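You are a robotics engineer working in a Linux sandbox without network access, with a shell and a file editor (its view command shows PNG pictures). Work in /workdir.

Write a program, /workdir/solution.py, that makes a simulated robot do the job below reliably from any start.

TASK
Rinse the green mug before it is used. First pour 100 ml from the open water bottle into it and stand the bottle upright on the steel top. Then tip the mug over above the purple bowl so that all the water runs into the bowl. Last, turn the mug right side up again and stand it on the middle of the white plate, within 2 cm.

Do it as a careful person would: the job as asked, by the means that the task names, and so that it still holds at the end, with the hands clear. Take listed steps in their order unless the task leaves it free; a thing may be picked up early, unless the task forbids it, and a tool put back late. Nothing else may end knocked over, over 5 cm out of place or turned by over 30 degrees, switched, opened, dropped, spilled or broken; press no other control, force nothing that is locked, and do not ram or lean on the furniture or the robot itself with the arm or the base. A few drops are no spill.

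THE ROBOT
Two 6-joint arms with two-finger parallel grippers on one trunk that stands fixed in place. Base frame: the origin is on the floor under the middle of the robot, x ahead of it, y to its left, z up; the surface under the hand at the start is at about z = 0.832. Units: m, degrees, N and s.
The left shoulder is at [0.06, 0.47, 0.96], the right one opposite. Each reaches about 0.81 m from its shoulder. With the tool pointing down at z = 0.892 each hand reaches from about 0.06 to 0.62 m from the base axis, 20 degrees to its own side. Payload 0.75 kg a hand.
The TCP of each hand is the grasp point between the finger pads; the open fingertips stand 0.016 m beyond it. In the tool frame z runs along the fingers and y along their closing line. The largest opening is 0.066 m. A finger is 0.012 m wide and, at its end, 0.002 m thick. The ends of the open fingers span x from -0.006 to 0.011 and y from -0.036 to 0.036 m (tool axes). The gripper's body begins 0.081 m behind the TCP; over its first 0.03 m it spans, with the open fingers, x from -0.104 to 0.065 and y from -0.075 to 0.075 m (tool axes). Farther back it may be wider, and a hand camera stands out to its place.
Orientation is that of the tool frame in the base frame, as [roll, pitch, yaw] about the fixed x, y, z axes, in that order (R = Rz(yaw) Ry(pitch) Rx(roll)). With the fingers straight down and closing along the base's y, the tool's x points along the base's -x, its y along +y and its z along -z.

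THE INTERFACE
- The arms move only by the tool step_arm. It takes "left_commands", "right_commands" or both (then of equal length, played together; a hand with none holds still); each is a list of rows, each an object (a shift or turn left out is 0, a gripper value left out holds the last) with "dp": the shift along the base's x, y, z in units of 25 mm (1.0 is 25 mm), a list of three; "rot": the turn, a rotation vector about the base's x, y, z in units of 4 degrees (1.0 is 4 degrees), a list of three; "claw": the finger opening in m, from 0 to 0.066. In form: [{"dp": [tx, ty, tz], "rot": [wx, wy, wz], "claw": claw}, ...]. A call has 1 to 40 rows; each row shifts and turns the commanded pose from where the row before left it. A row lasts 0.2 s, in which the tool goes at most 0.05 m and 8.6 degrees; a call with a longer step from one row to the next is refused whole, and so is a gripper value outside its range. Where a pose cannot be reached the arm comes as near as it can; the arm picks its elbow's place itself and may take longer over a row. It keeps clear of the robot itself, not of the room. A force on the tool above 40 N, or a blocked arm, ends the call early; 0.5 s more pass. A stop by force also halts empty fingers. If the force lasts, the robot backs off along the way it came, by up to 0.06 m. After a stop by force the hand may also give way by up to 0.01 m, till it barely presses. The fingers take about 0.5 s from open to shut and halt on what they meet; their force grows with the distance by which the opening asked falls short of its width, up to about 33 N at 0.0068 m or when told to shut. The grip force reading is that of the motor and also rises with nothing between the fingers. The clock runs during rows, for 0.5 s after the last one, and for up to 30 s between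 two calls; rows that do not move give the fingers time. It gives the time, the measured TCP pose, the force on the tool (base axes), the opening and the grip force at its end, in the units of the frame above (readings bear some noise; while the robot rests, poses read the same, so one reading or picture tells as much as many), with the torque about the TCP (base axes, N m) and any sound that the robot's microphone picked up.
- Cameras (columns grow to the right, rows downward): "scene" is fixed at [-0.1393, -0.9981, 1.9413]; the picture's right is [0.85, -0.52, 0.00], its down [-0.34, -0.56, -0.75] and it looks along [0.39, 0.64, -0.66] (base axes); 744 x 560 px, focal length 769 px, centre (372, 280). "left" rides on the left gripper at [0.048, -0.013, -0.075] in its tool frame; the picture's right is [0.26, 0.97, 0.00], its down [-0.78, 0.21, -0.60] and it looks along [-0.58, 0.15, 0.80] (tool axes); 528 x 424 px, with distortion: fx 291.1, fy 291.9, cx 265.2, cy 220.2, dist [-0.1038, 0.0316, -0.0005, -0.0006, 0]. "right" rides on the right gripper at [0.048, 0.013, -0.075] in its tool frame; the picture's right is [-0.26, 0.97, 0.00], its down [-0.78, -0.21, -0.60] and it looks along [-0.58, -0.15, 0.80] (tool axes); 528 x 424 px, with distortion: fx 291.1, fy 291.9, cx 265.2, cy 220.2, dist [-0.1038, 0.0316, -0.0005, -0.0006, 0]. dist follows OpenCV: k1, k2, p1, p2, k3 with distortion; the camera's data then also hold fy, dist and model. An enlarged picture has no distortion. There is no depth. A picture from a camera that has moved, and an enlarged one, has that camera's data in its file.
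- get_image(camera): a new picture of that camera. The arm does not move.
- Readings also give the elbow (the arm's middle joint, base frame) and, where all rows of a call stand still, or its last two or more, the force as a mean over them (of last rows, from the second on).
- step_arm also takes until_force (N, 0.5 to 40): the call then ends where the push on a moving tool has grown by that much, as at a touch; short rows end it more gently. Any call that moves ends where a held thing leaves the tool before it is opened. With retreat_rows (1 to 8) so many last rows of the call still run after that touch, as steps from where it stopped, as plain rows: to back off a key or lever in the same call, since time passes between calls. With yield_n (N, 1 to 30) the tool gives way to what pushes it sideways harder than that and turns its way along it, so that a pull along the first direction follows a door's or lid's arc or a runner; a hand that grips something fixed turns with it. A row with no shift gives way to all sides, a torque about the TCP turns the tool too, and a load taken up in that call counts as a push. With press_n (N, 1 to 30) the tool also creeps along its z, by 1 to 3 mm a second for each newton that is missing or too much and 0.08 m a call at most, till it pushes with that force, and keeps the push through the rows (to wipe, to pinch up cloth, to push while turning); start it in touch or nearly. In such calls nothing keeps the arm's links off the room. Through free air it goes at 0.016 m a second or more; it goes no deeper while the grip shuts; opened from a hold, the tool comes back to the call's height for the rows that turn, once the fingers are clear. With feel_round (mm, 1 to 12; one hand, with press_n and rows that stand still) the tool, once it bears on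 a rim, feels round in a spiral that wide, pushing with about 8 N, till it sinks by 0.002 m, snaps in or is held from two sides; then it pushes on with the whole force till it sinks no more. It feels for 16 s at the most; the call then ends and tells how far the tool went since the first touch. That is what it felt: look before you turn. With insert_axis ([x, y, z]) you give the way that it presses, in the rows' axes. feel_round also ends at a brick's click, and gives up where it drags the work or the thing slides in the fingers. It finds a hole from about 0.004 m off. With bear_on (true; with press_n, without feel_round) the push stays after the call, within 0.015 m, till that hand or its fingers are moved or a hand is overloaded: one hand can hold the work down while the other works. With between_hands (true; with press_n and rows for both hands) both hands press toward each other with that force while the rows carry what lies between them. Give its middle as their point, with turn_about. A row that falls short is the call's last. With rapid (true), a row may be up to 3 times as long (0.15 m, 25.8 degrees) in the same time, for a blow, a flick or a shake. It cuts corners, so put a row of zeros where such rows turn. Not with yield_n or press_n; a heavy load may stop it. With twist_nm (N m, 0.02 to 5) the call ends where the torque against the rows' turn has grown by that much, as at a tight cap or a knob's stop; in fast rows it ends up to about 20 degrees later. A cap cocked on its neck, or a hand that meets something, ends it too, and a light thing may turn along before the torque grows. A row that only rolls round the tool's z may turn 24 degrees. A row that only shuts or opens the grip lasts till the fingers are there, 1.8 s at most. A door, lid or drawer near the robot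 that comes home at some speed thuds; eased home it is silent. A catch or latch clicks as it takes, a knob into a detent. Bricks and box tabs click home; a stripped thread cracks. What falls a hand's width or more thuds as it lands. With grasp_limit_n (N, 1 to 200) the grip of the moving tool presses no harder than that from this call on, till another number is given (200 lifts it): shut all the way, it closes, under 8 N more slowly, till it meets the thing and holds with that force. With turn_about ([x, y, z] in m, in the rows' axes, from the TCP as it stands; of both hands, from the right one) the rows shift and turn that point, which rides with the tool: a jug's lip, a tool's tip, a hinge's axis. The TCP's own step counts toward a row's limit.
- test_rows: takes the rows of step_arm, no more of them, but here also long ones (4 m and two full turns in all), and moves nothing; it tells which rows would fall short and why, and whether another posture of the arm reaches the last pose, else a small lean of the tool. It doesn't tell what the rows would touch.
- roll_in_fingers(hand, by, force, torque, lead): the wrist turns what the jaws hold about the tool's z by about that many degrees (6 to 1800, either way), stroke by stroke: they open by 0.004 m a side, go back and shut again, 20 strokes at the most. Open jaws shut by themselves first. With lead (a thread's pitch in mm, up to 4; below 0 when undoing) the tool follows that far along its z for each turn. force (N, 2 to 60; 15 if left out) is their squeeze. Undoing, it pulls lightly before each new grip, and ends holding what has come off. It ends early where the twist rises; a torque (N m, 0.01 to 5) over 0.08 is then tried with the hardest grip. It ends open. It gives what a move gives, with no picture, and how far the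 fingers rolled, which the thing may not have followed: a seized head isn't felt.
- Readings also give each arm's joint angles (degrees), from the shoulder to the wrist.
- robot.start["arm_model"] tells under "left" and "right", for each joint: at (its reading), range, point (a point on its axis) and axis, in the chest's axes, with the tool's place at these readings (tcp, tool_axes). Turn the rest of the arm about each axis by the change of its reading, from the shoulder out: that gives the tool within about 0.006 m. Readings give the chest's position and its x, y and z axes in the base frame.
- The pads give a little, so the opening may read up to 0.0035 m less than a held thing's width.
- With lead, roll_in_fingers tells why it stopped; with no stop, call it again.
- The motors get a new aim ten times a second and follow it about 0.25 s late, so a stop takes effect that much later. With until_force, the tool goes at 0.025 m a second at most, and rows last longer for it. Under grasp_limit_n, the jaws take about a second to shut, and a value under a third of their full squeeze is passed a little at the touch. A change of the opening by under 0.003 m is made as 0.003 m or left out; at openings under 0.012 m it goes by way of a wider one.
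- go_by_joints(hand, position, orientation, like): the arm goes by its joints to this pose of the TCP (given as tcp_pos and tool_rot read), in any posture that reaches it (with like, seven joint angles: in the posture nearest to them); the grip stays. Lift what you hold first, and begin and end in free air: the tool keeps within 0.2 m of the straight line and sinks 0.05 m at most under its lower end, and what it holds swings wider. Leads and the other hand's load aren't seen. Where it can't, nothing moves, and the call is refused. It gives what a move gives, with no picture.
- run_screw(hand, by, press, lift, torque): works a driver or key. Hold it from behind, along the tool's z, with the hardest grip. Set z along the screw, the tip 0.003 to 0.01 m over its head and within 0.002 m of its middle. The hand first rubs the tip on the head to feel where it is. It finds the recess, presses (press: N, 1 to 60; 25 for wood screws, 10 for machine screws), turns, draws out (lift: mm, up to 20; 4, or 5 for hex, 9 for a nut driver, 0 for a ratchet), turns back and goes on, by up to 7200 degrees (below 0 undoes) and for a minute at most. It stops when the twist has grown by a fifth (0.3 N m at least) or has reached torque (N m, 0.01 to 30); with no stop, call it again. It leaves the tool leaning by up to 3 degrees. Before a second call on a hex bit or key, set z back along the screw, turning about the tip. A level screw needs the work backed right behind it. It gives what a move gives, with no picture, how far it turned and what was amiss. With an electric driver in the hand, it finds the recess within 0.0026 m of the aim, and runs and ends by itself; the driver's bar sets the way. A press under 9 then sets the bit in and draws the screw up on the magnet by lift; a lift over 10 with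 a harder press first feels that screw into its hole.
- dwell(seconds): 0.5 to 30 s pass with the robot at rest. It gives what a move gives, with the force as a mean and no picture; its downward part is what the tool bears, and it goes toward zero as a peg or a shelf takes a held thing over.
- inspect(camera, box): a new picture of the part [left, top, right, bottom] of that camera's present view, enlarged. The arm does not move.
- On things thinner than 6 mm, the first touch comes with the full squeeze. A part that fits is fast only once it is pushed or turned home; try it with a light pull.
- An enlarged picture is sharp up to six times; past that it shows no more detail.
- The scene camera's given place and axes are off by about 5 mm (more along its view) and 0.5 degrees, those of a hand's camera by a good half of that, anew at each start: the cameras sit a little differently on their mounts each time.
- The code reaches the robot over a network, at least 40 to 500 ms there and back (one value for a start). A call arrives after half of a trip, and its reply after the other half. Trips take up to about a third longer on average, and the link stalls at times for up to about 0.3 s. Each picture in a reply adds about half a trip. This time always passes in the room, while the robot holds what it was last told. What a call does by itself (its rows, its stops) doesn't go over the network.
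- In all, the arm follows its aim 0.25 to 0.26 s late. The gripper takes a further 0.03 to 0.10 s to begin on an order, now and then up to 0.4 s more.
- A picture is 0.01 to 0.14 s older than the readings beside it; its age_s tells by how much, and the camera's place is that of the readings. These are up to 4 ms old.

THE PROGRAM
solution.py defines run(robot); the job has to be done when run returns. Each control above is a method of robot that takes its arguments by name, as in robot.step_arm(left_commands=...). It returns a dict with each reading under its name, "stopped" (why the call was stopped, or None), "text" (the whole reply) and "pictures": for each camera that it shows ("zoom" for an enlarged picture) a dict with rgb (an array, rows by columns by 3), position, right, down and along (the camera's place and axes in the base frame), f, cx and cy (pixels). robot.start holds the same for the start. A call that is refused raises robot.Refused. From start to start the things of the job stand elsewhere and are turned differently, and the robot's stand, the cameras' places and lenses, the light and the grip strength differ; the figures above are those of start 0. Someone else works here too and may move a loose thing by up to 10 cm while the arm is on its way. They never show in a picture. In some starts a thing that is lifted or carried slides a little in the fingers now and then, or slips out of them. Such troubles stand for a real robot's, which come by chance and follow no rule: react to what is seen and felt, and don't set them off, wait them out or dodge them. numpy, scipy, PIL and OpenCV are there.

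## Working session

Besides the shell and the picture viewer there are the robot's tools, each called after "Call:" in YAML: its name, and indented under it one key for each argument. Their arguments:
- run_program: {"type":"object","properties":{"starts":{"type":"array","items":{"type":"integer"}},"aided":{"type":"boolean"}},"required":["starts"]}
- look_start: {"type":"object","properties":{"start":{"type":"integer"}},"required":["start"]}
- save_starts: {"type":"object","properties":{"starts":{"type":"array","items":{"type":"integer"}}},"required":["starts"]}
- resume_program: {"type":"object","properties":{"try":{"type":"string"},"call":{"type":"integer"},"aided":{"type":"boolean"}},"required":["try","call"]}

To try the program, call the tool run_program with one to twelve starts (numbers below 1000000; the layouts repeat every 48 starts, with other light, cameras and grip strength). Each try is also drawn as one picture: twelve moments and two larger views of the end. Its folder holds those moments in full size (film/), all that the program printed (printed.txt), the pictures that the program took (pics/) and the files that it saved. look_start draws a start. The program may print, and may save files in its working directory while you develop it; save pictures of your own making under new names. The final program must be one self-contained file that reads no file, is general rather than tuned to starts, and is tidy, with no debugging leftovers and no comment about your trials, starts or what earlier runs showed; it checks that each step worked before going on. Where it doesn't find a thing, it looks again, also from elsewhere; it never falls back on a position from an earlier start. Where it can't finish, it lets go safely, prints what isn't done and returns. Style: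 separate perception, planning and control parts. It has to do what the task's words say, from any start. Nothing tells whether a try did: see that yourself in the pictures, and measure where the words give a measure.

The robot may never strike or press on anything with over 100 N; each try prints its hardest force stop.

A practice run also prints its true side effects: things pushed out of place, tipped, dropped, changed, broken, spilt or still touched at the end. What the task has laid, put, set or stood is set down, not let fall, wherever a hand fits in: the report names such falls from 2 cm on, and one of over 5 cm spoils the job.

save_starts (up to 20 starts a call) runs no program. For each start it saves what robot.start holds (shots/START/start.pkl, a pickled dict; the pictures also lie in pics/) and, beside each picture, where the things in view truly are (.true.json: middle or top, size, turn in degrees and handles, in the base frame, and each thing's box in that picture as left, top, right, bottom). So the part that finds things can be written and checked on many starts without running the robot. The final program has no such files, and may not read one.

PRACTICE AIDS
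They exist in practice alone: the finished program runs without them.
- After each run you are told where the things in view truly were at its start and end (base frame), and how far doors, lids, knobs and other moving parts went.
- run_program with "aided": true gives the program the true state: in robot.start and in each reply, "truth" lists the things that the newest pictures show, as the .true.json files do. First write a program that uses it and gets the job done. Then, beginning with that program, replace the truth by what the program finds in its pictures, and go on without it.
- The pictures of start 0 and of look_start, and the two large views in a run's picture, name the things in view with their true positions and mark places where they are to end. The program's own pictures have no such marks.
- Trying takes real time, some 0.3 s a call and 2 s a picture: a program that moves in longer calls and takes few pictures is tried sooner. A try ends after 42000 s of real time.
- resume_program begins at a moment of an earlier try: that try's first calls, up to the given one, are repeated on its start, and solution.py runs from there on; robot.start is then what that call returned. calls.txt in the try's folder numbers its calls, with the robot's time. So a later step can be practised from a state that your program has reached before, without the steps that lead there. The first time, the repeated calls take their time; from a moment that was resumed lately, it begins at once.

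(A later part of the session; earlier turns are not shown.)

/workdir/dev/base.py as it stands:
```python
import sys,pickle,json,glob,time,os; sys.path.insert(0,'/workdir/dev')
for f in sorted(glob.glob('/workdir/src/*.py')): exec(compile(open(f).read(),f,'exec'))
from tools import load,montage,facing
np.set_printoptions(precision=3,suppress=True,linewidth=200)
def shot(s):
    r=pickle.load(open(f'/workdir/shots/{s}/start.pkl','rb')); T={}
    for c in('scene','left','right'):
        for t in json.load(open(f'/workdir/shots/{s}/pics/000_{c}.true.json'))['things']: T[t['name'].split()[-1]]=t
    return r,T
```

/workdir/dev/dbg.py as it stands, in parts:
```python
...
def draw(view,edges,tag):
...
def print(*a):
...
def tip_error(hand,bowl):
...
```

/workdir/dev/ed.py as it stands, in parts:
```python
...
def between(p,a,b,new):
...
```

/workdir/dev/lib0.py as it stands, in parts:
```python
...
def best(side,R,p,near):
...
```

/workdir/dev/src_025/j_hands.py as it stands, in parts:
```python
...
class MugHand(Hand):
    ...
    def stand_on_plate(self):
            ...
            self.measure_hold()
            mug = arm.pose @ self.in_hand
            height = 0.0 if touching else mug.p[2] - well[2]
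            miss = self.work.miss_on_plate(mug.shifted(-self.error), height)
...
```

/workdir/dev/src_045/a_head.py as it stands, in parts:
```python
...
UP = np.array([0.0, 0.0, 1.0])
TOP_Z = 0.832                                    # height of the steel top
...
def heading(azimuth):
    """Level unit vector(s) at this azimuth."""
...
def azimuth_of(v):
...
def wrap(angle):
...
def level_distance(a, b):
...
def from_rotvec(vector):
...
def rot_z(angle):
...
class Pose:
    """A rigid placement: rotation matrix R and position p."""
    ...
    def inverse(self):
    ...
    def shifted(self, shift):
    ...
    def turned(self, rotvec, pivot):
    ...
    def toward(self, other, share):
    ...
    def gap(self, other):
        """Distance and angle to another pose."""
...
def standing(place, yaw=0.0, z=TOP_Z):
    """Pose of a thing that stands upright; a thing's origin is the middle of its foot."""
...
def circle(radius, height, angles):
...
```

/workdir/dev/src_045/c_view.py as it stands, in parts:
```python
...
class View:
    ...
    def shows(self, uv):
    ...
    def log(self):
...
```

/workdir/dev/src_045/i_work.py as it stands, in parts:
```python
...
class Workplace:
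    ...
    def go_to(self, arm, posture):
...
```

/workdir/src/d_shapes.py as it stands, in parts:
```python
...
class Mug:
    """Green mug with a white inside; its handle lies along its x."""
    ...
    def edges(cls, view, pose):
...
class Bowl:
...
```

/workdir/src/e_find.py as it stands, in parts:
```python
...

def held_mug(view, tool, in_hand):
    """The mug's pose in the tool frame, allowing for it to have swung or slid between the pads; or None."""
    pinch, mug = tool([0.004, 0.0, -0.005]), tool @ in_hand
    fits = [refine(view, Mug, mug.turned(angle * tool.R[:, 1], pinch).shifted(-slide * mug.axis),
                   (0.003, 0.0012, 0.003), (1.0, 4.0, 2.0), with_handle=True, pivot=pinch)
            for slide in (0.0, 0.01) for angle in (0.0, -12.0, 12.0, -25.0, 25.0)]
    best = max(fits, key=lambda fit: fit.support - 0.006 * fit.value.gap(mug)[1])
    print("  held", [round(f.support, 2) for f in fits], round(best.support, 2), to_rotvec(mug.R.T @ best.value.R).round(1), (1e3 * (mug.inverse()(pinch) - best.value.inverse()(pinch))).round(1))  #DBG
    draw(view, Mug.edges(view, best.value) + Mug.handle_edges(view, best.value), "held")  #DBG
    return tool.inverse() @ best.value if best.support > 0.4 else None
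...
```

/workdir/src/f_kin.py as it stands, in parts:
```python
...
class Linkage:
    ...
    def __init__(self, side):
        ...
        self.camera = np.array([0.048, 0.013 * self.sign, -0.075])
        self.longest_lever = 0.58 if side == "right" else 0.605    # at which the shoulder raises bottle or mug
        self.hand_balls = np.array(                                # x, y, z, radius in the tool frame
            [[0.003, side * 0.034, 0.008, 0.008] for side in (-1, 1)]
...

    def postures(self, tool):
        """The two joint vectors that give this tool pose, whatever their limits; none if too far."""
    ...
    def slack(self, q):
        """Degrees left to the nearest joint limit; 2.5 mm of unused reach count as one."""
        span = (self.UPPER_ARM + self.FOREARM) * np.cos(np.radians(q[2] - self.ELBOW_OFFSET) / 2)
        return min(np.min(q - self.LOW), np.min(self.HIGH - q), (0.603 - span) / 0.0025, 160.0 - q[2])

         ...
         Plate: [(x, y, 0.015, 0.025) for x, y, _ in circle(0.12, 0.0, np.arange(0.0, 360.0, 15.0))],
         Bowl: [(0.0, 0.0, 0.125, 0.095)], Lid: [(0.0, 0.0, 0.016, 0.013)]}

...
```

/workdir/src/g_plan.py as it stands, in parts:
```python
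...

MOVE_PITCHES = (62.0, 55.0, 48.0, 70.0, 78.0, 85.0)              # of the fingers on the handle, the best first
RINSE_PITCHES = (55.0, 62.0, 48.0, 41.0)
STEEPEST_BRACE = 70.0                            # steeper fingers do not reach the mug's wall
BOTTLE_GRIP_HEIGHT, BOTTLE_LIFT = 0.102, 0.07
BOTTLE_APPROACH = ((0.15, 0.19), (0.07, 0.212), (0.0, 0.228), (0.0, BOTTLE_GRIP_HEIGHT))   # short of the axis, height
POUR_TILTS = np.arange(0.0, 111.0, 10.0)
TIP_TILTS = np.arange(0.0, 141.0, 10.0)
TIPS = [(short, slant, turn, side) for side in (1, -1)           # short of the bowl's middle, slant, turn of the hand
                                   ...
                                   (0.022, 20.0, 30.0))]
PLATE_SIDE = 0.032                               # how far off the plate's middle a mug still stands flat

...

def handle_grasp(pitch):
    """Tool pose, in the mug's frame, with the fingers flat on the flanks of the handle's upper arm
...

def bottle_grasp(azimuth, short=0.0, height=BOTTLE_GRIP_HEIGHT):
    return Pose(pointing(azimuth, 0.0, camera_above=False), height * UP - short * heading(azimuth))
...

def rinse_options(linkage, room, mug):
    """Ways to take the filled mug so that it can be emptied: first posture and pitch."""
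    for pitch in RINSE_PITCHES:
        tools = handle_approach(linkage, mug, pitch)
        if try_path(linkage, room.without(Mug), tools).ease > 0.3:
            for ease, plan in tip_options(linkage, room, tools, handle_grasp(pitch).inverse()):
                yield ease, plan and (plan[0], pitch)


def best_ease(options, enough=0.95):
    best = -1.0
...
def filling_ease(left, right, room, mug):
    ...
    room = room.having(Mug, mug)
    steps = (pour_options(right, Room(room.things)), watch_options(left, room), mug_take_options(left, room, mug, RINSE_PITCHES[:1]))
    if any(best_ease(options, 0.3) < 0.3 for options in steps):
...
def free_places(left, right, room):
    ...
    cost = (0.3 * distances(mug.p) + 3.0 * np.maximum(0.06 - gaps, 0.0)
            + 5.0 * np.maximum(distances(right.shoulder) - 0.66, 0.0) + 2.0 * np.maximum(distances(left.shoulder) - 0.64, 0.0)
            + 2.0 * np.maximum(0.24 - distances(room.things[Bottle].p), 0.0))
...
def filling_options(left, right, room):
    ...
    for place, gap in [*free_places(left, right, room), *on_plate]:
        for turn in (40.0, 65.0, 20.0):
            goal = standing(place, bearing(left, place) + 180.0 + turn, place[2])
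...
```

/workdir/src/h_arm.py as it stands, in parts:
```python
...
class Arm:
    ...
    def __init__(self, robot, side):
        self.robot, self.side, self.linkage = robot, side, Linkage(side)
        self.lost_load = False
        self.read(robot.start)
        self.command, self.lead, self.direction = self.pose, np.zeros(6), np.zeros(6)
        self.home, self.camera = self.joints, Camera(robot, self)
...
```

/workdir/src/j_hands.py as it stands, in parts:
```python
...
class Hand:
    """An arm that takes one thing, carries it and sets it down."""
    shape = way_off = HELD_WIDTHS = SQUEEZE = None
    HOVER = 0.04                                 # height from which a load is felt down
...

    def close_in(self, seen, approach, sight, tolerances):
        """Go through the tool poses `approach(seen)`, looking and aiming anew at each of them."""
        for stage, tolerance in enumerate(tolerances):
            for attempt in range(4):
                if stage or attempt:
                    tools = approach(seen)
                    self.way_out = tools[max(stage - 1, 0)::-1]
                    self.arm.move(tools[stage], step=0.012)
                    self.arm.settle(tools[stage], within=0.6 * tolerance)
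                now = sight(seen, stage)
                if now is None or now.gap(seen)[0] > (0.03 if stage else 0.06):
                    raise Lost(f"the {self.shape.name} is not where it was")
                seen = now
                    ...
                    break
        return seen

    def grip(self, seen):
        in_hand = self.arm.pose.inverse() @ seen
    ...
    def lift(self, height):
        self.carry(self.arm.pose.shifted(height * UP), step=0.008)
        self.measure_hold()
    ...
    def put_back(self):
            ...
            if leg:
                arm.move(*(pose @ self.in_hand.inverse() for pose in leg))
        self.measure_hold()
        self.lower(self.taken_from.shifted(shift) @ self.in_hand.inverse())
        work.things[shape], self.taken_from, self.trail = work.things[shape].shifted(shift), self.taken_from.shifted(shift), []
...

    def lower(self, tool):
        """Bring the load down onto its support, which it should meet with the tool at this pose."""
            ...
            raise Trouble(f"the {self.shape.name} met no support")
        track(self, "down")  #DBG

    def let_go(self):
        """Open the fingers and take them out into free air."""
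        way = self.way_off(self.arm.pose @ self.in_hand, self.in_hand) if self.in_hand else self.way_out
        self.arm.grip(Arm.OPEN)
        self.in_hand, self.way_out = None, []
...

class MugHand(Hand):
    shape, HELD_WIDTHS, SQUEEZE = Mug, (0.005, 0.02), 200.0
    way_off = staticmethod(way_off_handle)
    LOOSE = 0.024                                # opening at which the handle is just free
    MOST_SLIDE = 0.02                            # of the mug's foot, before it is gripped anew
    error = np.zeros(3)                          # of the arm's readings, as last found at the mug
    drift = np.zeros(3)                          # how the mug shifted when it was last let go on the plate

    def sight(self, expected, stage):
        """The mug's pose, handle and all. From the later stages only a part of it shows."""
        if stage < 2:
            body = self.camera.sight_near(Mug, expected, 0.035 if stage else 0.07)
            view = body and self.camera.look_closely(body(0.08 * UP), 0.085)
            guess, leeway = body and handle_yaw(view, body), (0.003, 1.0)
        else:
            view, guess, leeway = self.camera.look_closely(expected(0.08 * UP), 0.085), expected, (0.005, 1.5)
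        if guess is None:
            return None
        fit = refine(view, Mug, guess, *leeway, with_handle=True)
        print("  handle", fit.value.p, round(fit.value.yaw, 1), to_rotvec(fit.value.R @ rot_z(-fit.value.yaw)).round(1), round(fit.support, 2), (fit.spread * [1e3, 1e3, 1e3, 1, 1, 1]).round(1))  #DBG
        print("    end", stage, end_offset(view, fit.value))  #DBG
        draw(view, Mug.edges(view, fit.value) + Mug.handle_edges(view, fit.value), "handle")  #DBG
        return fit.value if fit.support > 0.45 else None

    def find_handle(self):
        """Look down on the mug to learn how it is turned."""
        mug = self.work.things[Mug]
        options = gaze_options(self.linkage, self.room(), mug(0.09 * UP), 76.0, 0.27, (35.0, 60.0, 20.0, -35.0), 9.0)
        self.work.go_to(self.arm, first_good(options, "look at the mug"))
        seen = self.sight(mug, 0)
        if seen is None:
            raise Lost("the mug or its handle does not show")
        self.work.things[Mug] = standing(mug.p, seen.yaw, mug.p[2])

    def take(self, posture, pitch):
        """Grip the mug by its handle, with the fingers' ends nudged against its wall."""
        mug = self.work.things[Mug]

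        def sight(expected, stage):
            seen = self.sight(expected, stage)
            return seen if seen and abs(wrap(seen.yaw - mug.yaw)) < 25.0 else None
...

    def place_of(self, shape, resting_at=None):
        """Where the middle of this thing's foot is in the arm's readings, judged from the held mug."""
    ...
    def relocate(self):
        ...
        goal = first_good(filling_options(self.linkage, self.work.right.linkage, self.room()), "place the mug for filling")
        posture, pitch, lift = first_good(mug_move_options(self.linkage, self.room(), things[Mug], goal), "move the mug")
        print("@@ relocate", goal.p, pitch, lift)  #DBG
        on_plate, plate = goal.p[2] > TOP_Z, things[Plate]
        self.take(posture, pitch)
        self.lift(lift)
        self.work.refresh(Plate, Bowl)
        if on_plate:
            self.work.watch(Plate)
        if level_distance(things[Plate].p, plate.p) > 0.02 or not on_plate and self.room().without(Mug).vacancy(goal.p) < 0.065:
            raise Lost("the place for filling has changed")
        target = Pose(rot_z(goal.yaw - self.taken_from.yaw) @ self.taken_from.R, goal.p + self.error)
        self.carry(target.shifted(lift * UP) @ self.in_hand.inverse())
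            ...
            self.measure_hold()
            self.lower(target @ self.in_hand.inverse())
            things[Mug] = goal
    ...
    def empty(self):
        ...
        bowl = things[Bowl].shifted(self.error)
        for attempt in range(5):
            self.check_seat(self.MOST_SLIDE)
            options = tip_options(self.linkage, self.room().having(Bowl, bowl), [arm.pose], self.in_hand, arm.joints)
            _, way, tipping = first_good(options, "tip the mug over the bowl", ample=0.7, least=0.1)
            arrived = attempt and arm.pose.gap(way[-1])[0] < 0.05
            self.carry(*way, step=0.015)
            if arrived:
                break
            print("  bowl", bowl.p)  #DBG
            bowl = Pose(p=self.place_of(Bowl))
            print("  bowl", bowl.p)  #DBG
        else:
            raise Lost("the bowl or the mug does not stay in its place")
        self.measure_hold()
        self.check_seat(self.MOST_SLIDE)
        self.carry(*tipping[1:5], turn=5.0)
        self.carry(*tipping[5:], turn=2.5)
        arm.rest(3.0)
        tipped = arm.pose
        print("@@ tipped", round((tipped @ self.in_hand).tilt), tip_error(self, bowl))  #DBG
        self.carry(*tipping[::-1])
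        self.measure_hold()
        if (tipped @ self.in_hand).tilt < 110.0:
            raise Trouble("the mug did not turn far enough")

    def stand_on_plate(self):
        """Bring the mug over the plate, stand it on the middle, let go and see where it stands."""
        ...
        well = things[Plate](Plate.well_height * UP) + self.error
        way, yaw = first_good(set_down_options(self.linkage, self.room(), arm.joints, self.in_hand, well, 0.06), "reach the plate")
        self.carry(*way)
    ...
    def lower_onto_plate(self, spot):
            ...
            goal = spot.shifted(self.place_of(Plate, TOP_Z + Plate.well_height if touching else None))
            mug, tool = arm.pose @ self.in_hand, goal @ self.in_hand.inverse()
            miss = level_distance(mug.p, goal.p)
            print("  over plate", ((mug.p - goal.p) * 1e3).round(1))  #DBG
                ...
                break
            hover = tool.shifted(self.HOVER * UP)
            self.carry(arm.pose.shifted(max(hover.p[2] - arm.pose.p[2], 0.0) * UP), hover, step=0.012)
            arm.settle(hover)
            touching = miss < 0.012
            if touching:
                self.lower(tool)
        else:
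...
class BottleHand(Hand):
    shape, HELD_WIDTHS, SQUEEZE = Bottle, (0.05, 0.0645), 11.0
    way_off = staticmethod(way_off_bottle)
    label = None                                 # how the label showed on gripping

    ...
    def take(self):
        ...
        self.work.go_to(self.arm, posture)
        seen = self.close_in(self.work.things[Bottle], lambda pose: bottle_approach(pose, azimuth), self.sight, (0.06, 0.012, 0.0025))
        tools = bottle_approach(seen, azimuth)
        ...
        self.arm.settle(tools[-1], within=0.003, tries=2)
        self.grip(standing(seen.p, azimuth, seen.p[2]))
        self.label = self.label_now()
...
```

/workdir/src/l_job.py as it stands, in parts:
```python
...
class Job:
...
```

```bash
cd /workdir; cp -r src dev/src_057; cat > /tmp/e3.py <<'EOF'
import sys; sys.path.insert(0,'dev'); from ed import *
# ---- planning
between('g_plan',"MOVE_PITCHES =","BOTTLE_GRIP_HEIGHT,","PINCH_DEPTH = 0.044                              # how far the fingers reach down the mug's wall\n")
between('g_plan',"TIP_TILTS =","PLATE_SIDE =","TIP_TILTS = np.arange(0.0, 131.0, 10.0)\nBRIM = 6                                         # index of the tilt at which 100 ml come up to the mug's lip\n")
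between('g_plan',"def handle_grasp(","def bottle_grasp(",'''def wall_grasps(linkage, mug):
    """Tool poses, in the mug's frame, that pinch its wall from above, clear of the handle.
    Those on the shoulder's side come first."""
    for offset in (0.0, 35.0, -35.0, 70.0, -70.0):
        angle = wrap(bearing(linkage, mug.p) + 180.0 + offset - mug.yaw)
        for camera_side in (90.0, -90.0) if abs(angle) >= 55.0 else ():
            R = pointing(angle + camera_side, 90.0, camera_above=True)
            yield Pose(R, circle(0.0365, Mug.height - PINCH_DEPTH, angle) - R @ FINGERTIP)


def reaching(linkage, tool, pivot):
    """The tool pose, leant about `pivot` towards the shoulder as far as the arm's length demands."""
    for _ in range(70):
        if linkage.span(tool) <= 0.588:
            break
        tool = tool.turned(0.5 * heading(bearing(linkage, pivot) - 90.0), pivot)
    return tool


def holding(linkage, mug, grasp):
    """Tool pose that holds the mug at this pose; far out, the mug has to lean on the edge of its foot."""
    return reaching(linkage, mug @ grasp, mug.p - Mug.foot_radius * heading(bearing(linkage, mug.p)))


def way_off_mug(linkage, mug, in_hand):
    """Tool poses that draw the open fingers out of the mug and go on to where all of it shows."""
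    tool = mug @ in_hand.inverse()
    tools = [tool.shifted(tool.R @ shift) for shift in ([0.0, 0.0, -PINCH_DEPTH - 0.022], [0.045, 0.0, -PINCH_DEPTH - 0.075])]
    return [reaching(linkage, tool, tool(FINGERTIP)) for tool in tools]


def mug_approach(linkage, mug, grasp):
    tool = holding(linkage, mug, grasp)
    return [*way_off_mug(linkage, tool, Pose())[::-1], tool]


def lean_ease(tool):
    return (27.0 - (180.0 - tool.tilt)) / 18.0


def sweep(linkage, tool, goal):
    """Tool poses on to `goal` that turn the downward hand the way round which its wrist allows."""
    start, end = (bearing(linkage, pose.p) + wrap(pose.yaw - bearing(linkage, pose.p)) for pose in (tool, goal))
    path = []
    for share in (0.25, 0.5, 0.75):
        pose = tool.toward(goal.turned((start - end) * UP, goal.p), share)
        path.append(reaching(linkage, pose.turned(share * (end - start) * UP, pose.p), pose.p))
    return path + [goal]


def carry_path(linkage, mug, grasp, goal, height):
    """Tool poses that carry the mug, its foot at least at this height, from its pose to the tool pose `goal`."""
    raised = holding(linkage, standing(mug.p, mug.yaw, max(mug.p[2], height)), grasp)
    return [raised, *sweep(linkage, raised, goal)]


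def mug_take_options(linkage, room, mug):
    """Ways to take the mug: first posture and grasp."""
    for grasp in wall_grasps(linkage, mug):
        tools = mug_approach(linkage, mug, grasp)
        trial = try_path(linkage, room.without(Mug), tools)
        yield min(trial.ease, lean_ease(tools[-1])), trial.postures and (trial.postures[0], grasp)


def mug_move_options(linkage, room, mug, goal):
    """Ways to take the mug and stand it at `goal`: first posture, grasp and lift."""
    for grasp in wall_grasps(linkage, goal):
        for lift in (0.065, 0.135):
            hover = holding(linkage, goal.shifted(lift * UP), grasp)
            leaving = mug_approach(linkage, goal, grasp)[::-1]
            tools = mug_approach(linkage, mug, grasp) + carry_path(linkage, mug, grasp, hover, TOP_Z + lift) + leaving
            trial = try_path(linkage, room.without(Mug), tools, load=load_of(Mug, grasp.inverse()))
            yield min(trial.ease, lean_ease(leaving[0])), trial.postures and (trial.postures[0], grasp, lift)


def tip_path(room, linkage, grasp, direction):
    """Tool poses that turn the held mug over towards `direction`, the pinched side going up and the
    lip as near to the bowl's middle as the arm reaches. Also gives how far off that it starts to run."""
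    opposite = azimuth_of(grasp.p) + 180.0
    lip, bowl = circle(Mug.radius, Mug.height, opposite), room.things[Bowl].p
    balls = np.concatenate([linkage.hand_balls, load_of(Mug, grasp.inverse())])
    place, path = bowl - 0.008 * heading(direction) + (Bowl.height + 0.03) * UP, []
    for tilt in TIP_TILTS:
        R = from_rotvec(tilt * heading(direction + 90.0)) @ rot_z(direction - opposite)
        tool = Pose(R, place - R @ lip) @ grasp
        for _ in range(100):
            tool = lifted_clear(room, tool, balls, 0.03)
            if linkage.span(tool) <= np.interp(tilt, [0.0, 55.0, 70.0, 100.0], [0.57, 0.594, 0.594, 0.58]):
                break
            tool = tool.shifted(-0.004 * heading(bearing(linkage, bowl)))
        path.append(tool.shifted(max(path_floor(tilt) - (tool @ grasp.inverse()).p[2], 0.0) * 0 * UP) if False else tool)
    return path, level_distance((path[BRIM] @ grasp.inverse())(lip), bowl)


def tip_options(linkage, room, before, grasp, start=None):
    """Ways to go on from the tool poses `before` and empty the held mug over the bowl."""
    room, load = room.without(Mug), load_of(Mug, grasp.inverse())
    for turn in (-20.0, 20.0, -14.0, 14.0, -32.0, 32.0, -50.0, 50.0):
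        tipping, off = tip_path(room, linkage, grasp, bearing(linkage, room.things[Bowl].p) + 180.0 + turn)
        way = carry_path(linkage, before[-1] @ grasp.inverse(), grasp, tipping[0], (tipping[0] @ grasp.inverse()).p[2])
        trial = try_path(linkage, room, before + way + tipping[1:], start, load)
        yield min(trial.ease, (0.085 - off) / 0.03), trial.postures and (trial.postures[0], way, tipping)


def set_down_options(linkage, room, start, grasp, place, height):
    """Ways to bring the held mug, level at first, to `height` over this place, and to leave it there."""
    room, tool, load = room.without(Mug), linkage.tool(start), load_of(Mug, grasp.inverse())
    held = tool @ grasp.inverse()
    for turn in (0.0, 25.0, -25.0, 60.0, -60.0, 120.0, -120.0):
        mug = standing(place, bearing(linkage, place) + 180.0 + turn - azimuth_of(grasp.p), place[2])
        high, hover = (holding(linkage, mug.shifted(rise * UP), grasp) for rise in (max(held.p[2] - place[2], height), height))
        way, leaving = [*sweep(linkage, tool, high), hover], mug_approach(linkage, mug, grasp)[::-1]
        trial = try_path(linkage, room, [tool, *way], start, load)
        if trial.postures:
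            ease = min(trial.ease, try_path(linkage, room, [hover, *leaving], trial.postures[-1]).ease, lean_ease(leaving[0]))
            yield ease, (way, mug.yaw)


''')
sub('g_plan',"path.append(tool.shifted(max(path_floor(tilt) - (tool @ grasp.inverse()).p[2], 0.0) * 0 * UP) if False else tool)","path.append(tool)")
between('g_plan',"def rinse_options(","def best_ease(",'''def rinse_options(linkage, room, mug):
    """Ways to take the filled mug so that it can be emptied: first posture and grasp."""
    for take_ease, take in mug_take_options(linkage, room, mug):
        if take_ease > 0.3:
            for ease, plan in tip_options(linkage, room, mug_approach(linkage, mug, take[1]), take[1]):
                yield min(ease, take_ease), plan and (plan[0], take[1])


''')
sub('g_plan',"mug_take_options(left, room, mug, RINSE_PITCHES[:1])","mug_take_options(left, room, mug)")
sub('g_plan',"for turn in (40.0, 65.0, 20.0):","for turn in (75.0, -75.0):")
sub('g_plan',"2.0 * np.maximum(distances(left.shoulder) - 0.64, 0.0)","2.0 * np.maximum(distances(left.shoulder) - 0.61, 0.0)")
sub('f_kin','''    def postures(self, tool):''','''    def span(self, tool):
        """Distance from shoulder to wrist at this tool pose."""
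        return np.linalg.norm(tool.p - self.HAND * tool.axis - self.shoulder)

    def postures(self, tool):''')
sub('f_kin','''2.5 mm of unused reach count as one.''','''1.4 mm of unused reach count as one.''')
sub('f_kin',"(0.603 - span) / 0.0025","(0.603 - span) / self.spare_reach * 10.0")
sub('f_kin','''"""Degrees left to the nearest joint limit; 1.4 mm of unused reach count as one."""''','''"""Degrees left to the nearest joint limit; an ample spare reach counts as ten."""''')
sub('f_kin','''        self.hand_balls =''','''        self.spare_reach = 0.025 if side == "right" else 0.014
        self.hand_balls =''')
sub('f_kin',"Bowl: [(0.0, 0.0, 0.125, 0.095)], Lid:","Bowl: [(0.0, 0.0, 0.1, 0.04)] + [(x, y, 0.016, 0.095) for x, y, _ in circle(0.11, 0.0, np.arange(0.0, 360.0, 12.0))],\n         Lid:")
# ---- perception
between('e_find',"def held_mug(","    best = max(fits",'''def held_mug(view, tool, in_hand):
    """The mug's pose in the tool frame, allowing for it to have slid between the pads; or None."""
    pinch, mug = tool.p, tool @ in_hand
    fits = [refine(view, Mug, mug.shifted(-slide * mug.axis), (0.002, 0.002, 0.004), 2.5, pivot=pinch)
            for slide in (0.0, -0.008, 0.008, 0.016, 0.024, 0.032)]
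''')
sub('e_find',"draw(view, Mug.edges(view, best.value) + Mug.handle_edges(view, best.value)","draw(view, Mug.edges(view, best.value)")
# ---- control
sub('j_hands',"self.way_off(self.arm.pose @ self.in_hand, self.in_hand)","self.way_off(self.arm.pose @ self.in_hand)")
sub('j_hands',"shape = way_off = HELD_WIDTHS","shape = HELD_WIDTHS")
sub('j_hands',"    way_off = staticmethod(way_off_bottle)\n","")
sub('j_hands',"""    def sight(self, expected, stage):
        view = self.camera.look_closely(expected(Bottle.ring)""","""    def way_off(self, bottle):
        return way_off_bottle(bottle, self.in_hand)

    def tool_for(self, bottle):
        return bottle @ self.in_hand.inverse()

    def sight(self, expected, stage):
        view = self.camera.look_closely(expected(Bottle.ring)""")
sub('j_hands',"self.carry(self.arm.pose.shifted(height * UP), step=0.008)","self.carry(self.tool_for((self.arm.pose @ self.in_hand).shifted(height * UP)), step=0.008)")
sub('j_hands',"arm.move(*(pose @ self.in_hand.inverse() for pose in leg))","arm.move(*map(self.tool_for, leg))")
sub('j_hands',"self.lower(self.taken_from.shifted(shift) @ self.in_hand.inverse())","self.lower(self.taken_from.shifted(shift))")
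between('j_hands',"    def lower(self, tool):","        track(self, \"down\")",'''    def lower(self, pose):
        """Bring the load down onto its support, which it should meet at this pose."""
        self.arm.move(self.tool_for(pose.shifted(self.HOVER * UP)), step=0.01)
        track(self, "hover")  #DBG
        if not self.arm.lower_to_touch(self.tool_for(pose.shifted(self.HOVER * UP)).shifted(-self.HOVER * UP)):
            raise Trouble(f"the {self.shape.name} met no support")
''')
between('j_hands',"class MugHand(Hand):","    def place_of(",'''class MugHand(Hand):
    shape, HELD_WIDTHS, SQUEEZE = Mug, (-0.005, 0.02), 200.0
    MOST_SLIDE = 0.02                            # of the mug's foot, before it is gripped anew
    error = np.zeros(3)                          # of the arm's readings, as last found at the mug
    drift = np.zeros(3)                          # how the mug shifted when it was last let go on the plate

    def way_off(self, mug):
        return way_off_mug(self.linkage, mug, self.in_hand)

    def tool_for(self, mug):
        return holding(self.linkage, mug, self.in_hand.inverse()) if mug.tilt < 25.0 else mug @ self.in_hand.inverse()

    def sight(self, expected, stage):
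        return self.camera.sight_near(Mug, expected, 0.035 if stage else 0.07)

    def find_handle(self):
        """Look down on the mug to learn how it is turned."""
        mug = self.work.things[Mug]
        options = gaze_options(self.linkage, self.room(), mug(0.09 * UP), 76.0, 0.27, (35.0, 60.0, 20.0, -35.0), 9.0)
        self.work.go_to(self.arm, first_good(options, "look at the mug"))
        body = self.sight(mug, 0)
        seen = body and handle_yaw(self.camera.look_closely(body(0.08 * UP), 0.085), body)
        if seen is None:
            raise Lost("the mug or its handle does not show")
        self.work.things[Mug] = standing(mug.p, seen.yaw, mug.p[2])

    def take(self, posture, grasp):
        """Centre the open fingers over the mug's wall, lower them on either side of it and grip."""
        mug = self.work.things[Mug]
        self.work.go_to(self.arm, posture)
        seen = self.close_in(mug, lambda pose: mug_approach(self.linkage, pose, grasp), (0.06, 0.004))
        self.error = np.clip(seen.p - mug.p, -0.02, 0.02)
        self.arm.grip(0.02, rows=4)
        self.grip(self.arm.pose @ grasp.inverse())
        self.measure_hold()
        self.as_gripped, self.taken_from = self.in_hand, self.arm.pose @ self.in_hand
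        print("@@ took", round(azimuth_of(grasp.p)), round(wrap(grasp.yaw - azimuth_of(grasp.p))), self.arm.width, (self.error * 1e3).round())  #DBG

    def seen_hold(self):
        return held_mug(self.camera.look(), self.arm.pose, self.in_hand)

''')
between('j_hands',"    def close_in(","        for stage, tolerance",'''    def close_in(self, seen, approach, tolerances):
        """Go through the tool poses `approach(seen)`, looking and aiming anew at all but the last."""
''')
sub('j_hands',"now = sight(seen, stage)","now = self.sight(seen, stage)")
sub('j_hands','''                    break
        return seen
''','''                    break
        tools = approach(seen)
        self.way_out = tools[-2::-1]
        self.arm.move(tools[-1], step=0.008)
        self.arm.settle(tools[-1], within=0.003, tries=2)
        return seen
''')
between('j_hands',"        seen = self.close_in(self.work.things[Bottle]","        self.grip(standing(seen.p, azimuth",'''        seen = self.close_in(self.work.things[Bottle], lambda pose: bottle_approach(pose, azimuth), (0.06, 0.012, 0.0025))
''')
sub('j_hands',"self.arm.grip(Arm.OPEN)","self.arm.grip(Arm.OPEN, rows=8 if self.arm.width < 0.02 else 1)")
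between('h_arm',"    def grip(self","        self.lost_load = False\n\n    def lower",'''    def grip(self, width, force=200.0, rows=1):
        """Bring the fingers to this opening, in so many steps."""
        steps = [{"claw": float(np.clip(step, 0.0, self.OPEN))} for step in np.linspace(self.width, width, rows + 1)[1:]]
        self.read(self.robot.step_arm(**{self.side + "_commands": steps + [{}, {}]}, grasp_limit_n=force))
''')
sub('j_hands',"posture, pitch, lift =","posture, grasp, lift =")
sub('j_hands','goal.p, pitch, lift)','goal.p, lift)')
sub('j_hands',"self.take(posture, pitch)","self.take(posture, grasp)")
between('j_hands',"        target = Pose(rot_z(goal.yaw","        if on_plate:\n            self.lower_onto",'''        target = goal.shifted(self.error)
        self.carry(*sweep(self.linkage, self.arm.pose, self.tool_for(target.shifted(lift * UP))))
''')
sub('j_hands',"self.lower(target @ self.in_hand.inverse())","self.lower(target)")
between('j_hands',"        for attempt in range(5):\n            self.check_seat","    def stand_on_plate",'''        for attempt in range(5):
            self.check_seat(self.MOST_SLIDE)
            options = tip_options(self.linkage, self.room().having(Bowl, bowl), [arm.pose], self.in_hand.inverse(), arm.joints)
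            _, way, tipping = first_good(options, "tip the mug over the bowl", ample=0.6, least=0.1)
            self.carry(*way, step=0.015, turn=7.5)
            before, bowl = bowl, Pose(p=self.place_of(Bowl))
            print("  bowl", before.p, bowl.p)  #DBG
            if attempt and bowl.gap(before)[0] < 0.015:
                break
        else:
            raise Lost("the bowl or the mug does not stay in its place")
        self.check_seat(self.MOST_SLIDE)
        self.carry(*tipping[1:BRIM], step=0.015, turn=4.0)
        print("@@ brim", tip_error(self, bowl))  #DBG
        self.carry(*tipping[BRIM:], turn=2.0)
        arm.rest(3.0)
        tipped = arm.pose
        print("@@ tipped", round((tipped @ self.in_hand).tilt), tip_error(self, bowl))  #DBG
        self.carry(*tipping[::-1], turn=5.0)
        self.measure_hold()
        if (tipped @ self.in_hand).tilt < 110.0:
            raise Trouble("the mug did not turn far enough")

''')
sub('j_hands',"arm.joints, self.in_hand, well, 0.06), \"reach the plate\")","arm.joints, self.in_hand.inverse(), well, 0.06), \"reach the plate\", least=0.1)")
sub('j_hands','''            mug, tool = arm.pose @ self.in_hand, goal @ self.in_hand.inverse()
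''','''            mug = arm.pose @ self.in_hand
''')
sub('j_hands','''            hover = tool.shifted(self.HOVER * UP)
            self.carry(arm.pose.shifted(max(hover.p[2] - arm.pose.p[2], 0.0) * UP), hover, step=0.012)
''','''            hover = self.tool_for(goal.shifted(self.HOVER * UP))
            self.carry(self.tool_for(mug.shifted(max(hover.p[2] - arm.pose.p[2], 0.0) * UP)), hover, step=0.012)
''')
sub('j_hands',"                self.lower(tool)","                self.lower(goal)")
EOF
python3 /tmp/e3.py; cat > dev/t3.py <<'EOF'
exec(open('/workdir/dev/base.py').read())
import builtins
L=Linkage('left');R=Linkage('right'); log=[]
def fg(o,w,ample=.95):
    n=0; best=(-1,None); t=time.time()
    for x in o:
        n+=1; best=max(best,x,key=lambda p:p[0])
        if best[0]>=ample: break
    log.append('%s %.2f/%d'%(w,best[0],n)); return best[1]
def things_of(s):
    r,T=shot(s); th={Mug:standing(np.array(T['mug']['centre'])+[0,.019,0],-90),Bowl:standing(T['bowl']['centre']),Plate:standing(T['plate']['centre']),Bottle:standing(T['bottle']['centre'])}
    if 'lid' in T: th[Lid]=standing(T['lid']['centre'])
    return th
def gs(g): return '%d/%d'%(azimuth_of(g.p),wrap(g.yaw-azimuth_of(g.p)))
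if __name__=='__main__':
  for s in eval(sys.argv[1]):
    t=time.time(); th=things_of(s); HOME=np.array([60.1,24.5,33,0,123,60.1]); room=Room(th,R.balls(HOME)); log.clear()
    g=fg(filling_options(L,R,room),'place')
    if g is None: print(s,log); continue
    mv=fg(mug_move_options(L,room,th[Mug],g),'move'); th[Mug]=g; room=Room(th,R.balls(HOME))
    w=fg(watch_options(L,room),'watch'); b=fg(bottle_options(R,Room(th,L.balls(w))),'bot'); p=fg(pour_options(R,Room(th,L.balls(w))),'pour'); ri=fg(rinse_options(L,room,g),'rinse',.55); x=''
    if ri:
        ap=mug_approach(L,g,ri[1]); _,way,tp=fg(tip_options(L,room,ap,ri[1],ri[0]),'tip',.6); q=try_path(L,room,ap+way,ri[0]).postures[-1]
        sd=fg(set_down_options(L,room,q,ri[1],th[Plate](.009*UP),.06),'set'); x=sd and 'lean %d'%(180-sd[0][-1].tilt)
    print(s,g.p,round(level_distance(g.p,L.shoulder),2),mv and (gs(mv[1]),mv[2]),ri and gs(ri[1]),x,*[l for l in log if float(l.split()[1].split('/')[0])<.95],'%.0fs'%(time.time()-t))
EOF
(python3 dev/t3.py 'range(0,8)' > /tmp/t3a.txt 2>&1 & python3 dev/t3.py 'range(8,16)' > /tmp/t3b.txt 2>&1; wait); cat /tmp/t3a.txt /tmp/t3b.txt
```

```text
0 [0.281 0.113 0.832] 0.42 ('-68/-96', 0.065) None  rinse -1.00/48 4s
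1 [0.284 0.155 0.832] 0.39 ('-81/96', 0.065) None  rinse -1.00/48 5s
2 [0.403 0.063 0.841] 0.53 ('-81/96', 0.065) None  place 0.80/2 rinse -1.00/48 16s
3 [0.326 0.011 0.841] 0.53 ('-68/-96', 0.065) None  place 0.80/3 rinse -1.00/40 7s
4 [ 0.407 -0.006  0.841] 0.59 ('-68/-96', 0.065) None  place 0.80/6 rinse -1.00/48 25s
5 [ 0.367 -0.013  0.841] 0.57 ('-103/-96', 0.065) None  place 0.80/4 rinse -1.00/40 11s
6 [0.334 0.125 0.832] 0.44 ('-81/96', 0.065) None  rinse -1.00/48 4s
7 [0.319 0.138 0.832] 0.42 ('-81/96', 0.065) None  rinse -1.00/48 12s
8 [0.317 0.161 0.832] 0.4 ('-81/96', 0.065) None  place 0.84/9 rinse -1.00/48 15s
9 [0.334 0.127 0.832] 0.44 ('-81/96', 0.065) None  rinse -1.00/48 3s
10 [0.319 0.185 0.832] 0.39 ('-81/96', 0.065) None  place 0.84/6 bot 0.84/3 pour 0.85/5 rinse -1.00/48 13s
11 [0.342 0.03  0.841] 0.52 ('-68/-96', 0.065) None  place 0.80/2 rinse -1.00/48 7s
12 [0.355 0.105 0.841] 0.47 ('-81/96', 0.065) None  place 0.80/4 rinse -1.00/48 17s
13 [0.374 0.006 0.841] 0.56 ('-68/-96', 0.065) None  place 0.80/4 rinse -1.00/40 38s
14 [0.287 0.152 0.832] 0.39 ('-68/-96', 0.065) None  rinse -1.00/48 19s
15 [ 0.352 -0.023  0.841] 0.57 ('-103/-96', 0.065) None  place 0.80/4 rinse -1.00/24 5s
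```

```bash
cd /workdir; cat > dev/t10.py <<'EOF'
exec(open('/workdir/dev/t3.py').read().split("if __name__")[0])
np.set_printoptions(precision=0)
for s in eval(sys.argv[1]):
    th=things_of(s); HOME=np.array([60.1,24.5,33,0,123,60.1]); room=Room(th,R.balls(HOME)).without(Mug)
    for g in list(wall_grasps(L,th[Mug]))[:2]:
      for turn in eval(sys.argv[2]):
        tp,off=tip_path(room,L,g,bearing(L,th[Bowl].p)+180+turn)
        print(s,gs(g),turn,'off',round(off,3),'ease',round(try_path(L,room,tp,None,load_of(Mug,g.inverse())).ease,2))
        if len(sys.argv)>3:
          for t,tool in zip(TIP_TILTS,tp):
            lip=(tool@g.inverse())(circle(.039,.095,azimuth_of(g.p)+180))-th[Bowl](.095*UP)
            P=L.postures(tool); print('   ',t,lip@rot_z(bearing(L,th[Bowl].p))*1e3,P and P[0],P and round(L.lever(P[0]),3),P and round(room.clearance(L.balls(P[0])),3))
EOF
python3 dev/t10.py '[14]' '[-20,20]' v;  python3 dev/t10.py '[0,9,40]' '[-20,20,-32,32]'
```

```text
14 -148/96 -20 off 0.085 ease -1.0
    0.0 [-392.   -3. 1030.] [] [] []
    10.0 [-392.   -3.  430.] [] [] []
    20.0 [-248.   -3.  120.] [  26.   33.   46.    7.   82. -103.] 0.532 0.116
    30.0 [-208.   -3.  110.] [  24.   36.   44.   11.   72. -105.] 0.551 0.097
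    40.0 [-164.   -3.  100.] [  23.   40.   40.   15.   63. -108.] 0.575 0.09
    50.0 [-120.   -3.   85.] [  22.   44.   37.   22.   53. -112.] 0.598 0.088
    60.0 [-84.  -3.  75.] [  21.   47.   37.   31.   43. -120.] 0.615 0.093
    70.0 [-48.  -3.  60.] [  21.   52.   35.   45.   33. -132.] 0.633 0.081
    80.0 [-24.  -3.  45.] [  20.   54.   38.   72.   26. -158.] 0.641 0.055
    90.0 [-8. -3. 30.] [ 19.  56.  42. 107.  27. 167.] 0.643 0.03
    100.0 [-4. -3. 45.] [ 19.  55.  47. 130.  34. 146.] 0.636 0.033
    110.0 [ 4. -3. 55.] [ 19.  58.  46. 142.  43. 135.] 0.637 0.033
    120.0 [ 4. -3. 70.] [ 19.  60.  46. 151.  52. 128.] 0.633 0.035
    130.0 [-0. -3. 95.] [ 19.  61.  45. 158.  61. 125.] 0.628 0.029
14 -148/96 20 off 0.392 ease -1.0
    0.0 [-392.    3. 3030.] [] [] []
    10.0 [-392.    3. 2230.] [] [] []
    20.0 [-392.    3. 1430.] [] [] []
    30.0 [-392.    3. 1230.] [] [] []
    40.0 [-392.    3. 1030.] [] [] []
    50.0 [-392.    3. 1030.] [] [] []
    60.0 [-392.    3. 1030.] [] [] []
    70.0 [-392.    3.  830.] [] [] []
    80.0 [-296.    3.  430.] [ 34.   6.  39. -34.  61. -60.] 0.369 0.234
    90.0 [-8.  3. 30.] [  30.   56.   42. -107.   27.   26.] 0.643 0.031
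    100.0 [-4.  3. 45.] [  31.   55.   47. -130.   34.   47.] 0.636 0.033
    110.0 [ 4.  3. 55.] [  31.   58.   46. -142.   43.   57.] 0.637 0.033
    120.0 [ 4.  3. 65.] [  31.   60.   46. -152.   53.   64.] 0.633 0.032
    130.0 [-0.  3. 95.] [  31.   61.   45. -158.   61.   68.] 0.628 0.03
14 -136/-96 -20 off 0.085 ease -1.0
    0.0 [-392.   -3. 2630.] [] [] []
    10.0 [-392.   -3. 2030.] [] [] []
    20.0 [-392.   -3. 1230.] [] [] []
    30.0 [-392.   -3.  630.] [] [] []
    40.0 [-164.   -3.  100.] [23. 40. 40. 15. 63. 60.] 0.575 0.09
    50.0 [-120.   -3.   85.] [22. 44. 37. 22. 53. 55.] 0.598 0.088
    60.0 [-84.  -3.  75.] [21. 47. 37. 31. 43. 48.] 0.615 0.093
    70.0 [-48.  -3.  60.] [21. 52. 35. 45. 33. 35.] 0.633 0.081
    80.0 [-24.  -3.  45.] [20. 54. 38. 72. 26.  9.] 0.641 0.055
    90.0 [-8. -3. 30.] [ 19.  56.  42. 107.  27. -26.] 0.643 0.031
    100.0 [-4. -3. 45.] [ 19.  55.  47. 130.  34. -47.] 0.636 0.033
    110.0 [ 4. -3. 55.] [ 19.  58.  46. 142.  43. -57.] 0.637 0.033
    120.0 [ 4. -3. 70.] [ 19.  60.  46. 151.  52. -64.] 0.633 0.035
    130.0 [-0. -3. 95.] [ 19.  61.  45. 158.  61. -68.] 0.628 0.029
14 -136/-96 20 off 0.392 ease -1.0
    0.0 [-392.    3. 3030.] [] [] []
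    10.0 [-392.    3. 2230.] [] [] []
    20.0 [-392.    3. 1430.] [] [] []
    30.0 [-392.    3. 1230.] [] [] []
    40.0 [-392.    3. 1030.] [] [] []
    50.0 [-392.    3. 1030.] [] [] []
    60.0 [-392.    3. 1030.] [] [] []
    70.0 [-392.    3.  830.] [] [] []
    80.0 [-296.    3.  430.] [ 34.   6.  39. -34.  61. 108.] 0.369 0.234
    90.0 [-8.  3. 30.] [  30.   56.   42. -107.   27. -167.] 0.643 0.03
    100.0 [-4.  3. 45.] [  31.   55.   47. -130.   34. -146.] 0.636 0.033
    110.0 [ 4.  3. 55.] [  31.   58.   46. -142.   43. -135.] 0.637 0.033
    120.0 [ 4.  3. 65.] [  31.   60.   46. -152.   53. -128.] 0.633 0.032
    130.0 [-0.  3. 95.] [  31.   61.   45. -158.   61. -125.] 0.628 0.03
0 -157/96 -20 off 0.017 ease -1.0
0 -157/96 20 off 0.017 ease -1.0
0 -157/96 -32 off 0.026 ease -1.0
0 -157/96 32 off 0.026 ease -0.35
0 -145/-96 -20 off 0.017 ease -1.0
0 -145/-96 20 off 0.017 ease -1.0
0 -145/-96 -32 off 0.026 ease -0.35
0 -145/-96 32 off 0.026 ease -1.0
9 -148/96 -20 off 0.008 ease -1.0
9 -148/96 20 off 0.008 ease 0.58
9 -148/96 -32 off 0.008 ease -1.0
9 -148/96 32 off 0.008 ease 0.66
9 -136/-96 -20 off 0.008 ease 0.58
9 -136/-96 20 off 0.008 ease -1.0
9 -136/-96 -32 off 0.008 ease 0.66
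9 -136/-96 32 off 0.008 ease -1.0
40 -146/96 -20 off 0.008 ease -1.0
40 -146/96 20 off 0.008 ease -1.0
40 -146/96 -32 off 0.008 ease -1.0
40 -146/96 32 off 0.008 ease 0.82
40 -133/-96 -20 off 0.008 ease -1.0
40 -133/-96 20 off 0.008 ease -1.0
40 -133/-96 -32 off 0.008 ease 0.85
40 -133/-96 32 off 0.008 ease -1.0
```

```bash
cd /workdir; cat > /tmp/e4.py <<'EOF'
import sys; sys.path.insert(0,'dev'); from ed import *
between('g_plan',"    place, path = bowl - 0.008","def tip_options(",'''    outward, path = heading(bearing(linkage, bowl)), []
    for tilt in TIP_TILTS:
        R = from_rotvec(tilt * heading(direction + 90.0)) @ rot_z(direction - opposite)
        lip_height = Bowl.height + np.interp(tilt, [0.0, 40.0, 60.0], [0.135, 0.1, 0.035])
        longest = np.interp(tilt, [0.0, 55.0, 70.0, 100.0], [0.57, 0.594, 0.594, 0.58])
        for short in np.arange(0.0, 0.4, 0.004):
            tool = Pose(R, bowl + lip_height * UP - short * outward - R @ lip) @ grasp
            if linkage.span(tool) <= longest:
                tool = lifted_clear(room, tool, balls, 0.03)
                if linkage.span(tool) <= longest:
                    break
        path.append(tool)
    return path, level_distance((path[BRIM] @ grasp.inverse())(lip), bowl)


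''')
sub('g_plan','''    for turn in (-20.0, 20.0, -14.0, 14.0, -32.0, 32.0, -50.0, 50.0):
''','''    camera_side = np.sign(wrap(grasp.yaw - azimuth_of(grasp.p)))
    for turn in camera_side * np.array([20.0, 14.0, 32.0, 45.0]):       # keeps the wrist's joints from lining up
''')
sub('f_kin',"else 0.605 ","else 0.69  ")
EOF
python3 /tmp/e4.py; python3 dev/t10.py '[14]' '[20]' v | head -15; (python3 dev/t3.py 'range(0,8)' > /tmp/t3a.txt 2>&1 & python3 dev/t3.py '[9,14,15,19,29,31,40,42]' > /tmp/t3b.txt 2>&1; wait); cat /tmp/t3a.txt /tmp/t3b.txt
```

```text
14 -148/96 20 off 0.072 ease 0.81
    0.0 [-320.    0.  135.] [ 22.  30.  53.  -0.  98. -67.] 0.497 0.131
    10.0 [-284.   -0.  126.] [ 23.  32.  49.  -3.  90. -66.] 0.515 0.116
    20.0 [-248.   -0.  117.] [ 24.  33.  47.  -7.  81. -64.] 0.532 0.115
    30.0 [-208.    0.  109.] [ 26.  36.  44. -11.  72. -62.] 0.552 0.095
    40.0 [-164.    0.  100.] [ 27.  40.  40. -16.  63. -60.] 0.575 0.09
    50.0 [-116.    0.   73.] [ 28.  45.  37. -22.  52. -54.] 0.603 0.077
    60.0 [-72.  -0.  35.] [ 29.  51.  36. -33.  39. -44.] 0.627 0.056
    70.0 [-44.   0.  35.] [ 29.  54.  36. -48.  31. -31.] 0.637 0.056
    80.0 [-24.  -0.  35.] [ 30.  54.  39. -75.  26.  -6.] 0.641 0.045
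    90.0 [-12.   0.  35.] [  31.   55.   44. -108.   27.   26.] 0.64 0.034
    100.0 [-4.  0. 45.] [  31.   56.   47. -129.   34.   46.] 0.637 0.033
    110.0 [ 0.  0. 55.] [  31.   57.   48. -143.   44.   58.] 0.633 0.032
    120.0 [ 0.  0. 70.] [  31.   59.   48. -151.   53.   64.] 0.629 0.034
    130.0 [-4.  0. 90.] [  31.   60.   47. -158.   63.   68.] 0.625 0.03
0 [0.281 0.113 0.832] 0.42 ('-68/-96', 0.065) None  rinse -1.00/24 3s
1 [0.284 0.155 0.832] 0.39 ('-81/96', 0.065) None  rinse -1.00/24 2s
2 [0.403 0.063 0.841] 0.53 ('-81/96', 0.065) None  place 0.80/4 rinse -1.00/24 7s
3 [0.326 0.011 0.841] 0.53 ('-68/-96', 0.065) None  place 0.80/4 rinse -1.00/20 7s
4 [ 0.407 -0.006  0.841] 0.59 ('-68/-96', 0.065) None  place 0.80/6 rinse -1.00/24 5s
5 [ 0.367 -0.013  0.841] 0.57 ('-103/-96', 0.065) None  place 0.80/4 rinse -1.00/20 6s
6 [0.334 0.125 0.832] 0.44 ('-81/96', 0.065) None  rinse -1.00/24 2s
7 [0.319 0.138 0.832] 0.42 ('-81/96', 0.065) None  rinse -1.00/24 4s
9 [0.334 0.127 0.832] 0.44 ('-81/96', 0.065) None  rinse -1.00/24 2s
14 [0.287 0.152 0.832] 0.39 ('-68/-96', 0.065) None  rinse -1.00/24 3s
15 [ 0.352 -0.023  0.841] 0.57 ('-103/-96', 0.065) None  place 0.80/4 rinse -1.00/12 4s
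19 [0.319 0.161 0.832] 0.4 ('-81/96', 0.065) None  place 0.84/8 rinse -1.00/24 6s
29 [0.319 0.166 0.832] 0.4 ('-81/96', 0.065) None  rinse -1.00/24 1s
31 [0.368 0.029 0.841] 0.54 ('-68/-96', 0.065) None  place 0.80/3 rinse -1.00/24 6s
40 [0.286 0.174 0.832] 0.37 ('-81/96', 0.065) None  place 0.83/8 rinse -1.00/24 9s
42 [0.3   0.185 0.832] 0.37 ('-81/96', 0.065) None  place 0.85/6 bot 0.85/6 rinse -1.00/24 10s
```

```bash
cd /workdir; cat > /tmp/q.py <<'EOF'
exec(open('/workdir/dev/t3.py').read().split("if __name__")[0])
np.set_printoptions(precision=2)
th=things_of(19); th[Mug]=standing([.319,.161],205); room=Room(th).without(Mug)
g=next(wall_grasps(L,th[Mug])); before=mug_approach(L,th[Mug],g)
tp,off=tip_path(room,L,g,bearing(L,th[Bowl].p)+200)
way=carry_path(L,before[-1]@g.inverse(),g,tp[0],(tp[0]@g.inverse()).p[2])
for t in before+way+tp: print(t.p,round(t.yaw),round(t.tilt),L.postures(t)[0].round(),round(L.span(t),3))
EOF
python3 /tmp/q.py
```

```text
[0.26 0.16 1.02] -140 180 [56.  2. 96.  0. 82. 96.] 0.449
[0.3  0.19 0.96] -140 180 [ 49.   4. 104.   0.  72.  89.] 0.419
[0.3  0.19 0.9 ] -140 180 [ 49.   9. 111.   0.  60.  89.] 0.392
[0.3  0.19 1.03] -140 180 [49.  1. 93.  0. 85. 89.] 0.457
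[0.35 0.21 1.03] -83 180 [ 42.   6.  87.   0.  86. 139.] 0.478
[0.4  0.22 1.03] -26 180 [  36.   13.   79.   -0.   89. -171.] 0.504
[0.46 0.24 1.03] 31 180 [  30.   20.   67.   -0.   92. -119.] 0.535
[0.51 0.25 1.03] 88 180 [ 26.  30.  51.  -0.  98. -67.] 0.569
[0.51 0.25 1.03] 88 180 [ 26.  30.  51.  -0.  98. -67.] 0.569
[0.54 0.24 1.04] 88 170 [ 27.  31.  50.  -3.  90. -66.] 0.572
[0.58 0.22 1.04] 87 160 [ 28.  33.  48.  -7.  81. -64.] 0.576
[0.61 0.2  1.05] 87 150 [ 29.  35.  44. -11.  73. -62.] 0.582
[0.64 0.18 1.05] 86 140 [ 31.  39.  41. -16.  63. -59.] 0.586
[0.68 0.16 1.03] 85 130 [ 32.  46.  37. -22.  52. -54.] 0.591
[0.71 0.14 1.03] 85 120 [ 32.  49.  37. -33.  40. -45.] 0.59
[0.72 0.13 1.05] 84 110 [ 33.  51.  36. -45.  33. -35.] 0.592
[0.72 0.13 1.04] 82 100 [ 34.  48.  49. -83.  25.   3.] 0.573
[0.71 0.13 1.04] 81 90 [  35.   47.   60. -120.   31.   40.] 0.552
[0.69 0.13 1.05] 80 80 [  35.   46.   65. -137.   41.   56.] 0.54
[0.68 0.13 1.06] 79 70 [  35.   47.   68. -147.   52.   65.] 0.534
[0.67 0.13 1.07] 78 60 [  35.   49.   68. -154.   63.   69.] 0.533
[0.65 0.14 1.1 ] 77 50 [  35.   51.   66. -159.   71.   71.] 0.539
```

```bash
cd /workdir; cat > /tmp/e5.py <<'EOF'
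import sys; sys.path.insert(0,'dev'); from ed import *
sub('g_plan',"bearing(linkage, pose.p) + wrap(pose.yaw - bearing(linkage, pose.p))","bearing(linkage, pose.p) + (pose.yaw - bearing(linkage, pose.p)) % 360.0")
EOF
python3 /tmp/e5.py; (python3 dev/t3.py 'range(0,8)' > /tmp/t3a.txt 2>&1 & python3 dev/t3.py '[9,14,15,19,29,31,40,42]' > /tmp/t3b.txt 2>&1; wait); cat /tmp/t3a.txt /tmp/t3b.txt
```

```text
Traceback (most recent call last):
  File "/workdir/dev/t3.py", line 23, in <module>
    ap=mug_approach(L,g,ri[1]); _,way,tp=fg(tip_options(L,room,ap,ri[1],ri[0]),'tip',.6); q=try_path(L,room,ap+way,ri[0]).postures[-1]
                                                                                            ~~~~~~~~~~~~~~~~~~~~~~~~~~~~~~~~~~~~~~^^^^
TypeError: 'NoneType' object is not subscriptable
Traceback (most recent call last):
  File "/workdir/dev/t3.py", line 23, in <module>
    ap=mug_approach(L,g,ri[1]); _,way,tp=fg(tip_options(L,room,ap,ri[1],ri[0]),'tip',.6); q=try_path(L,room,ap+way,ri[0]).postures[-1]
                                                                                            ~~~~~~~~~~~~~~~~~~~~~~~~~~~~~~~~~~~~~~^^^^
TypeError: 'NoneType' object is not subscriptable
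```

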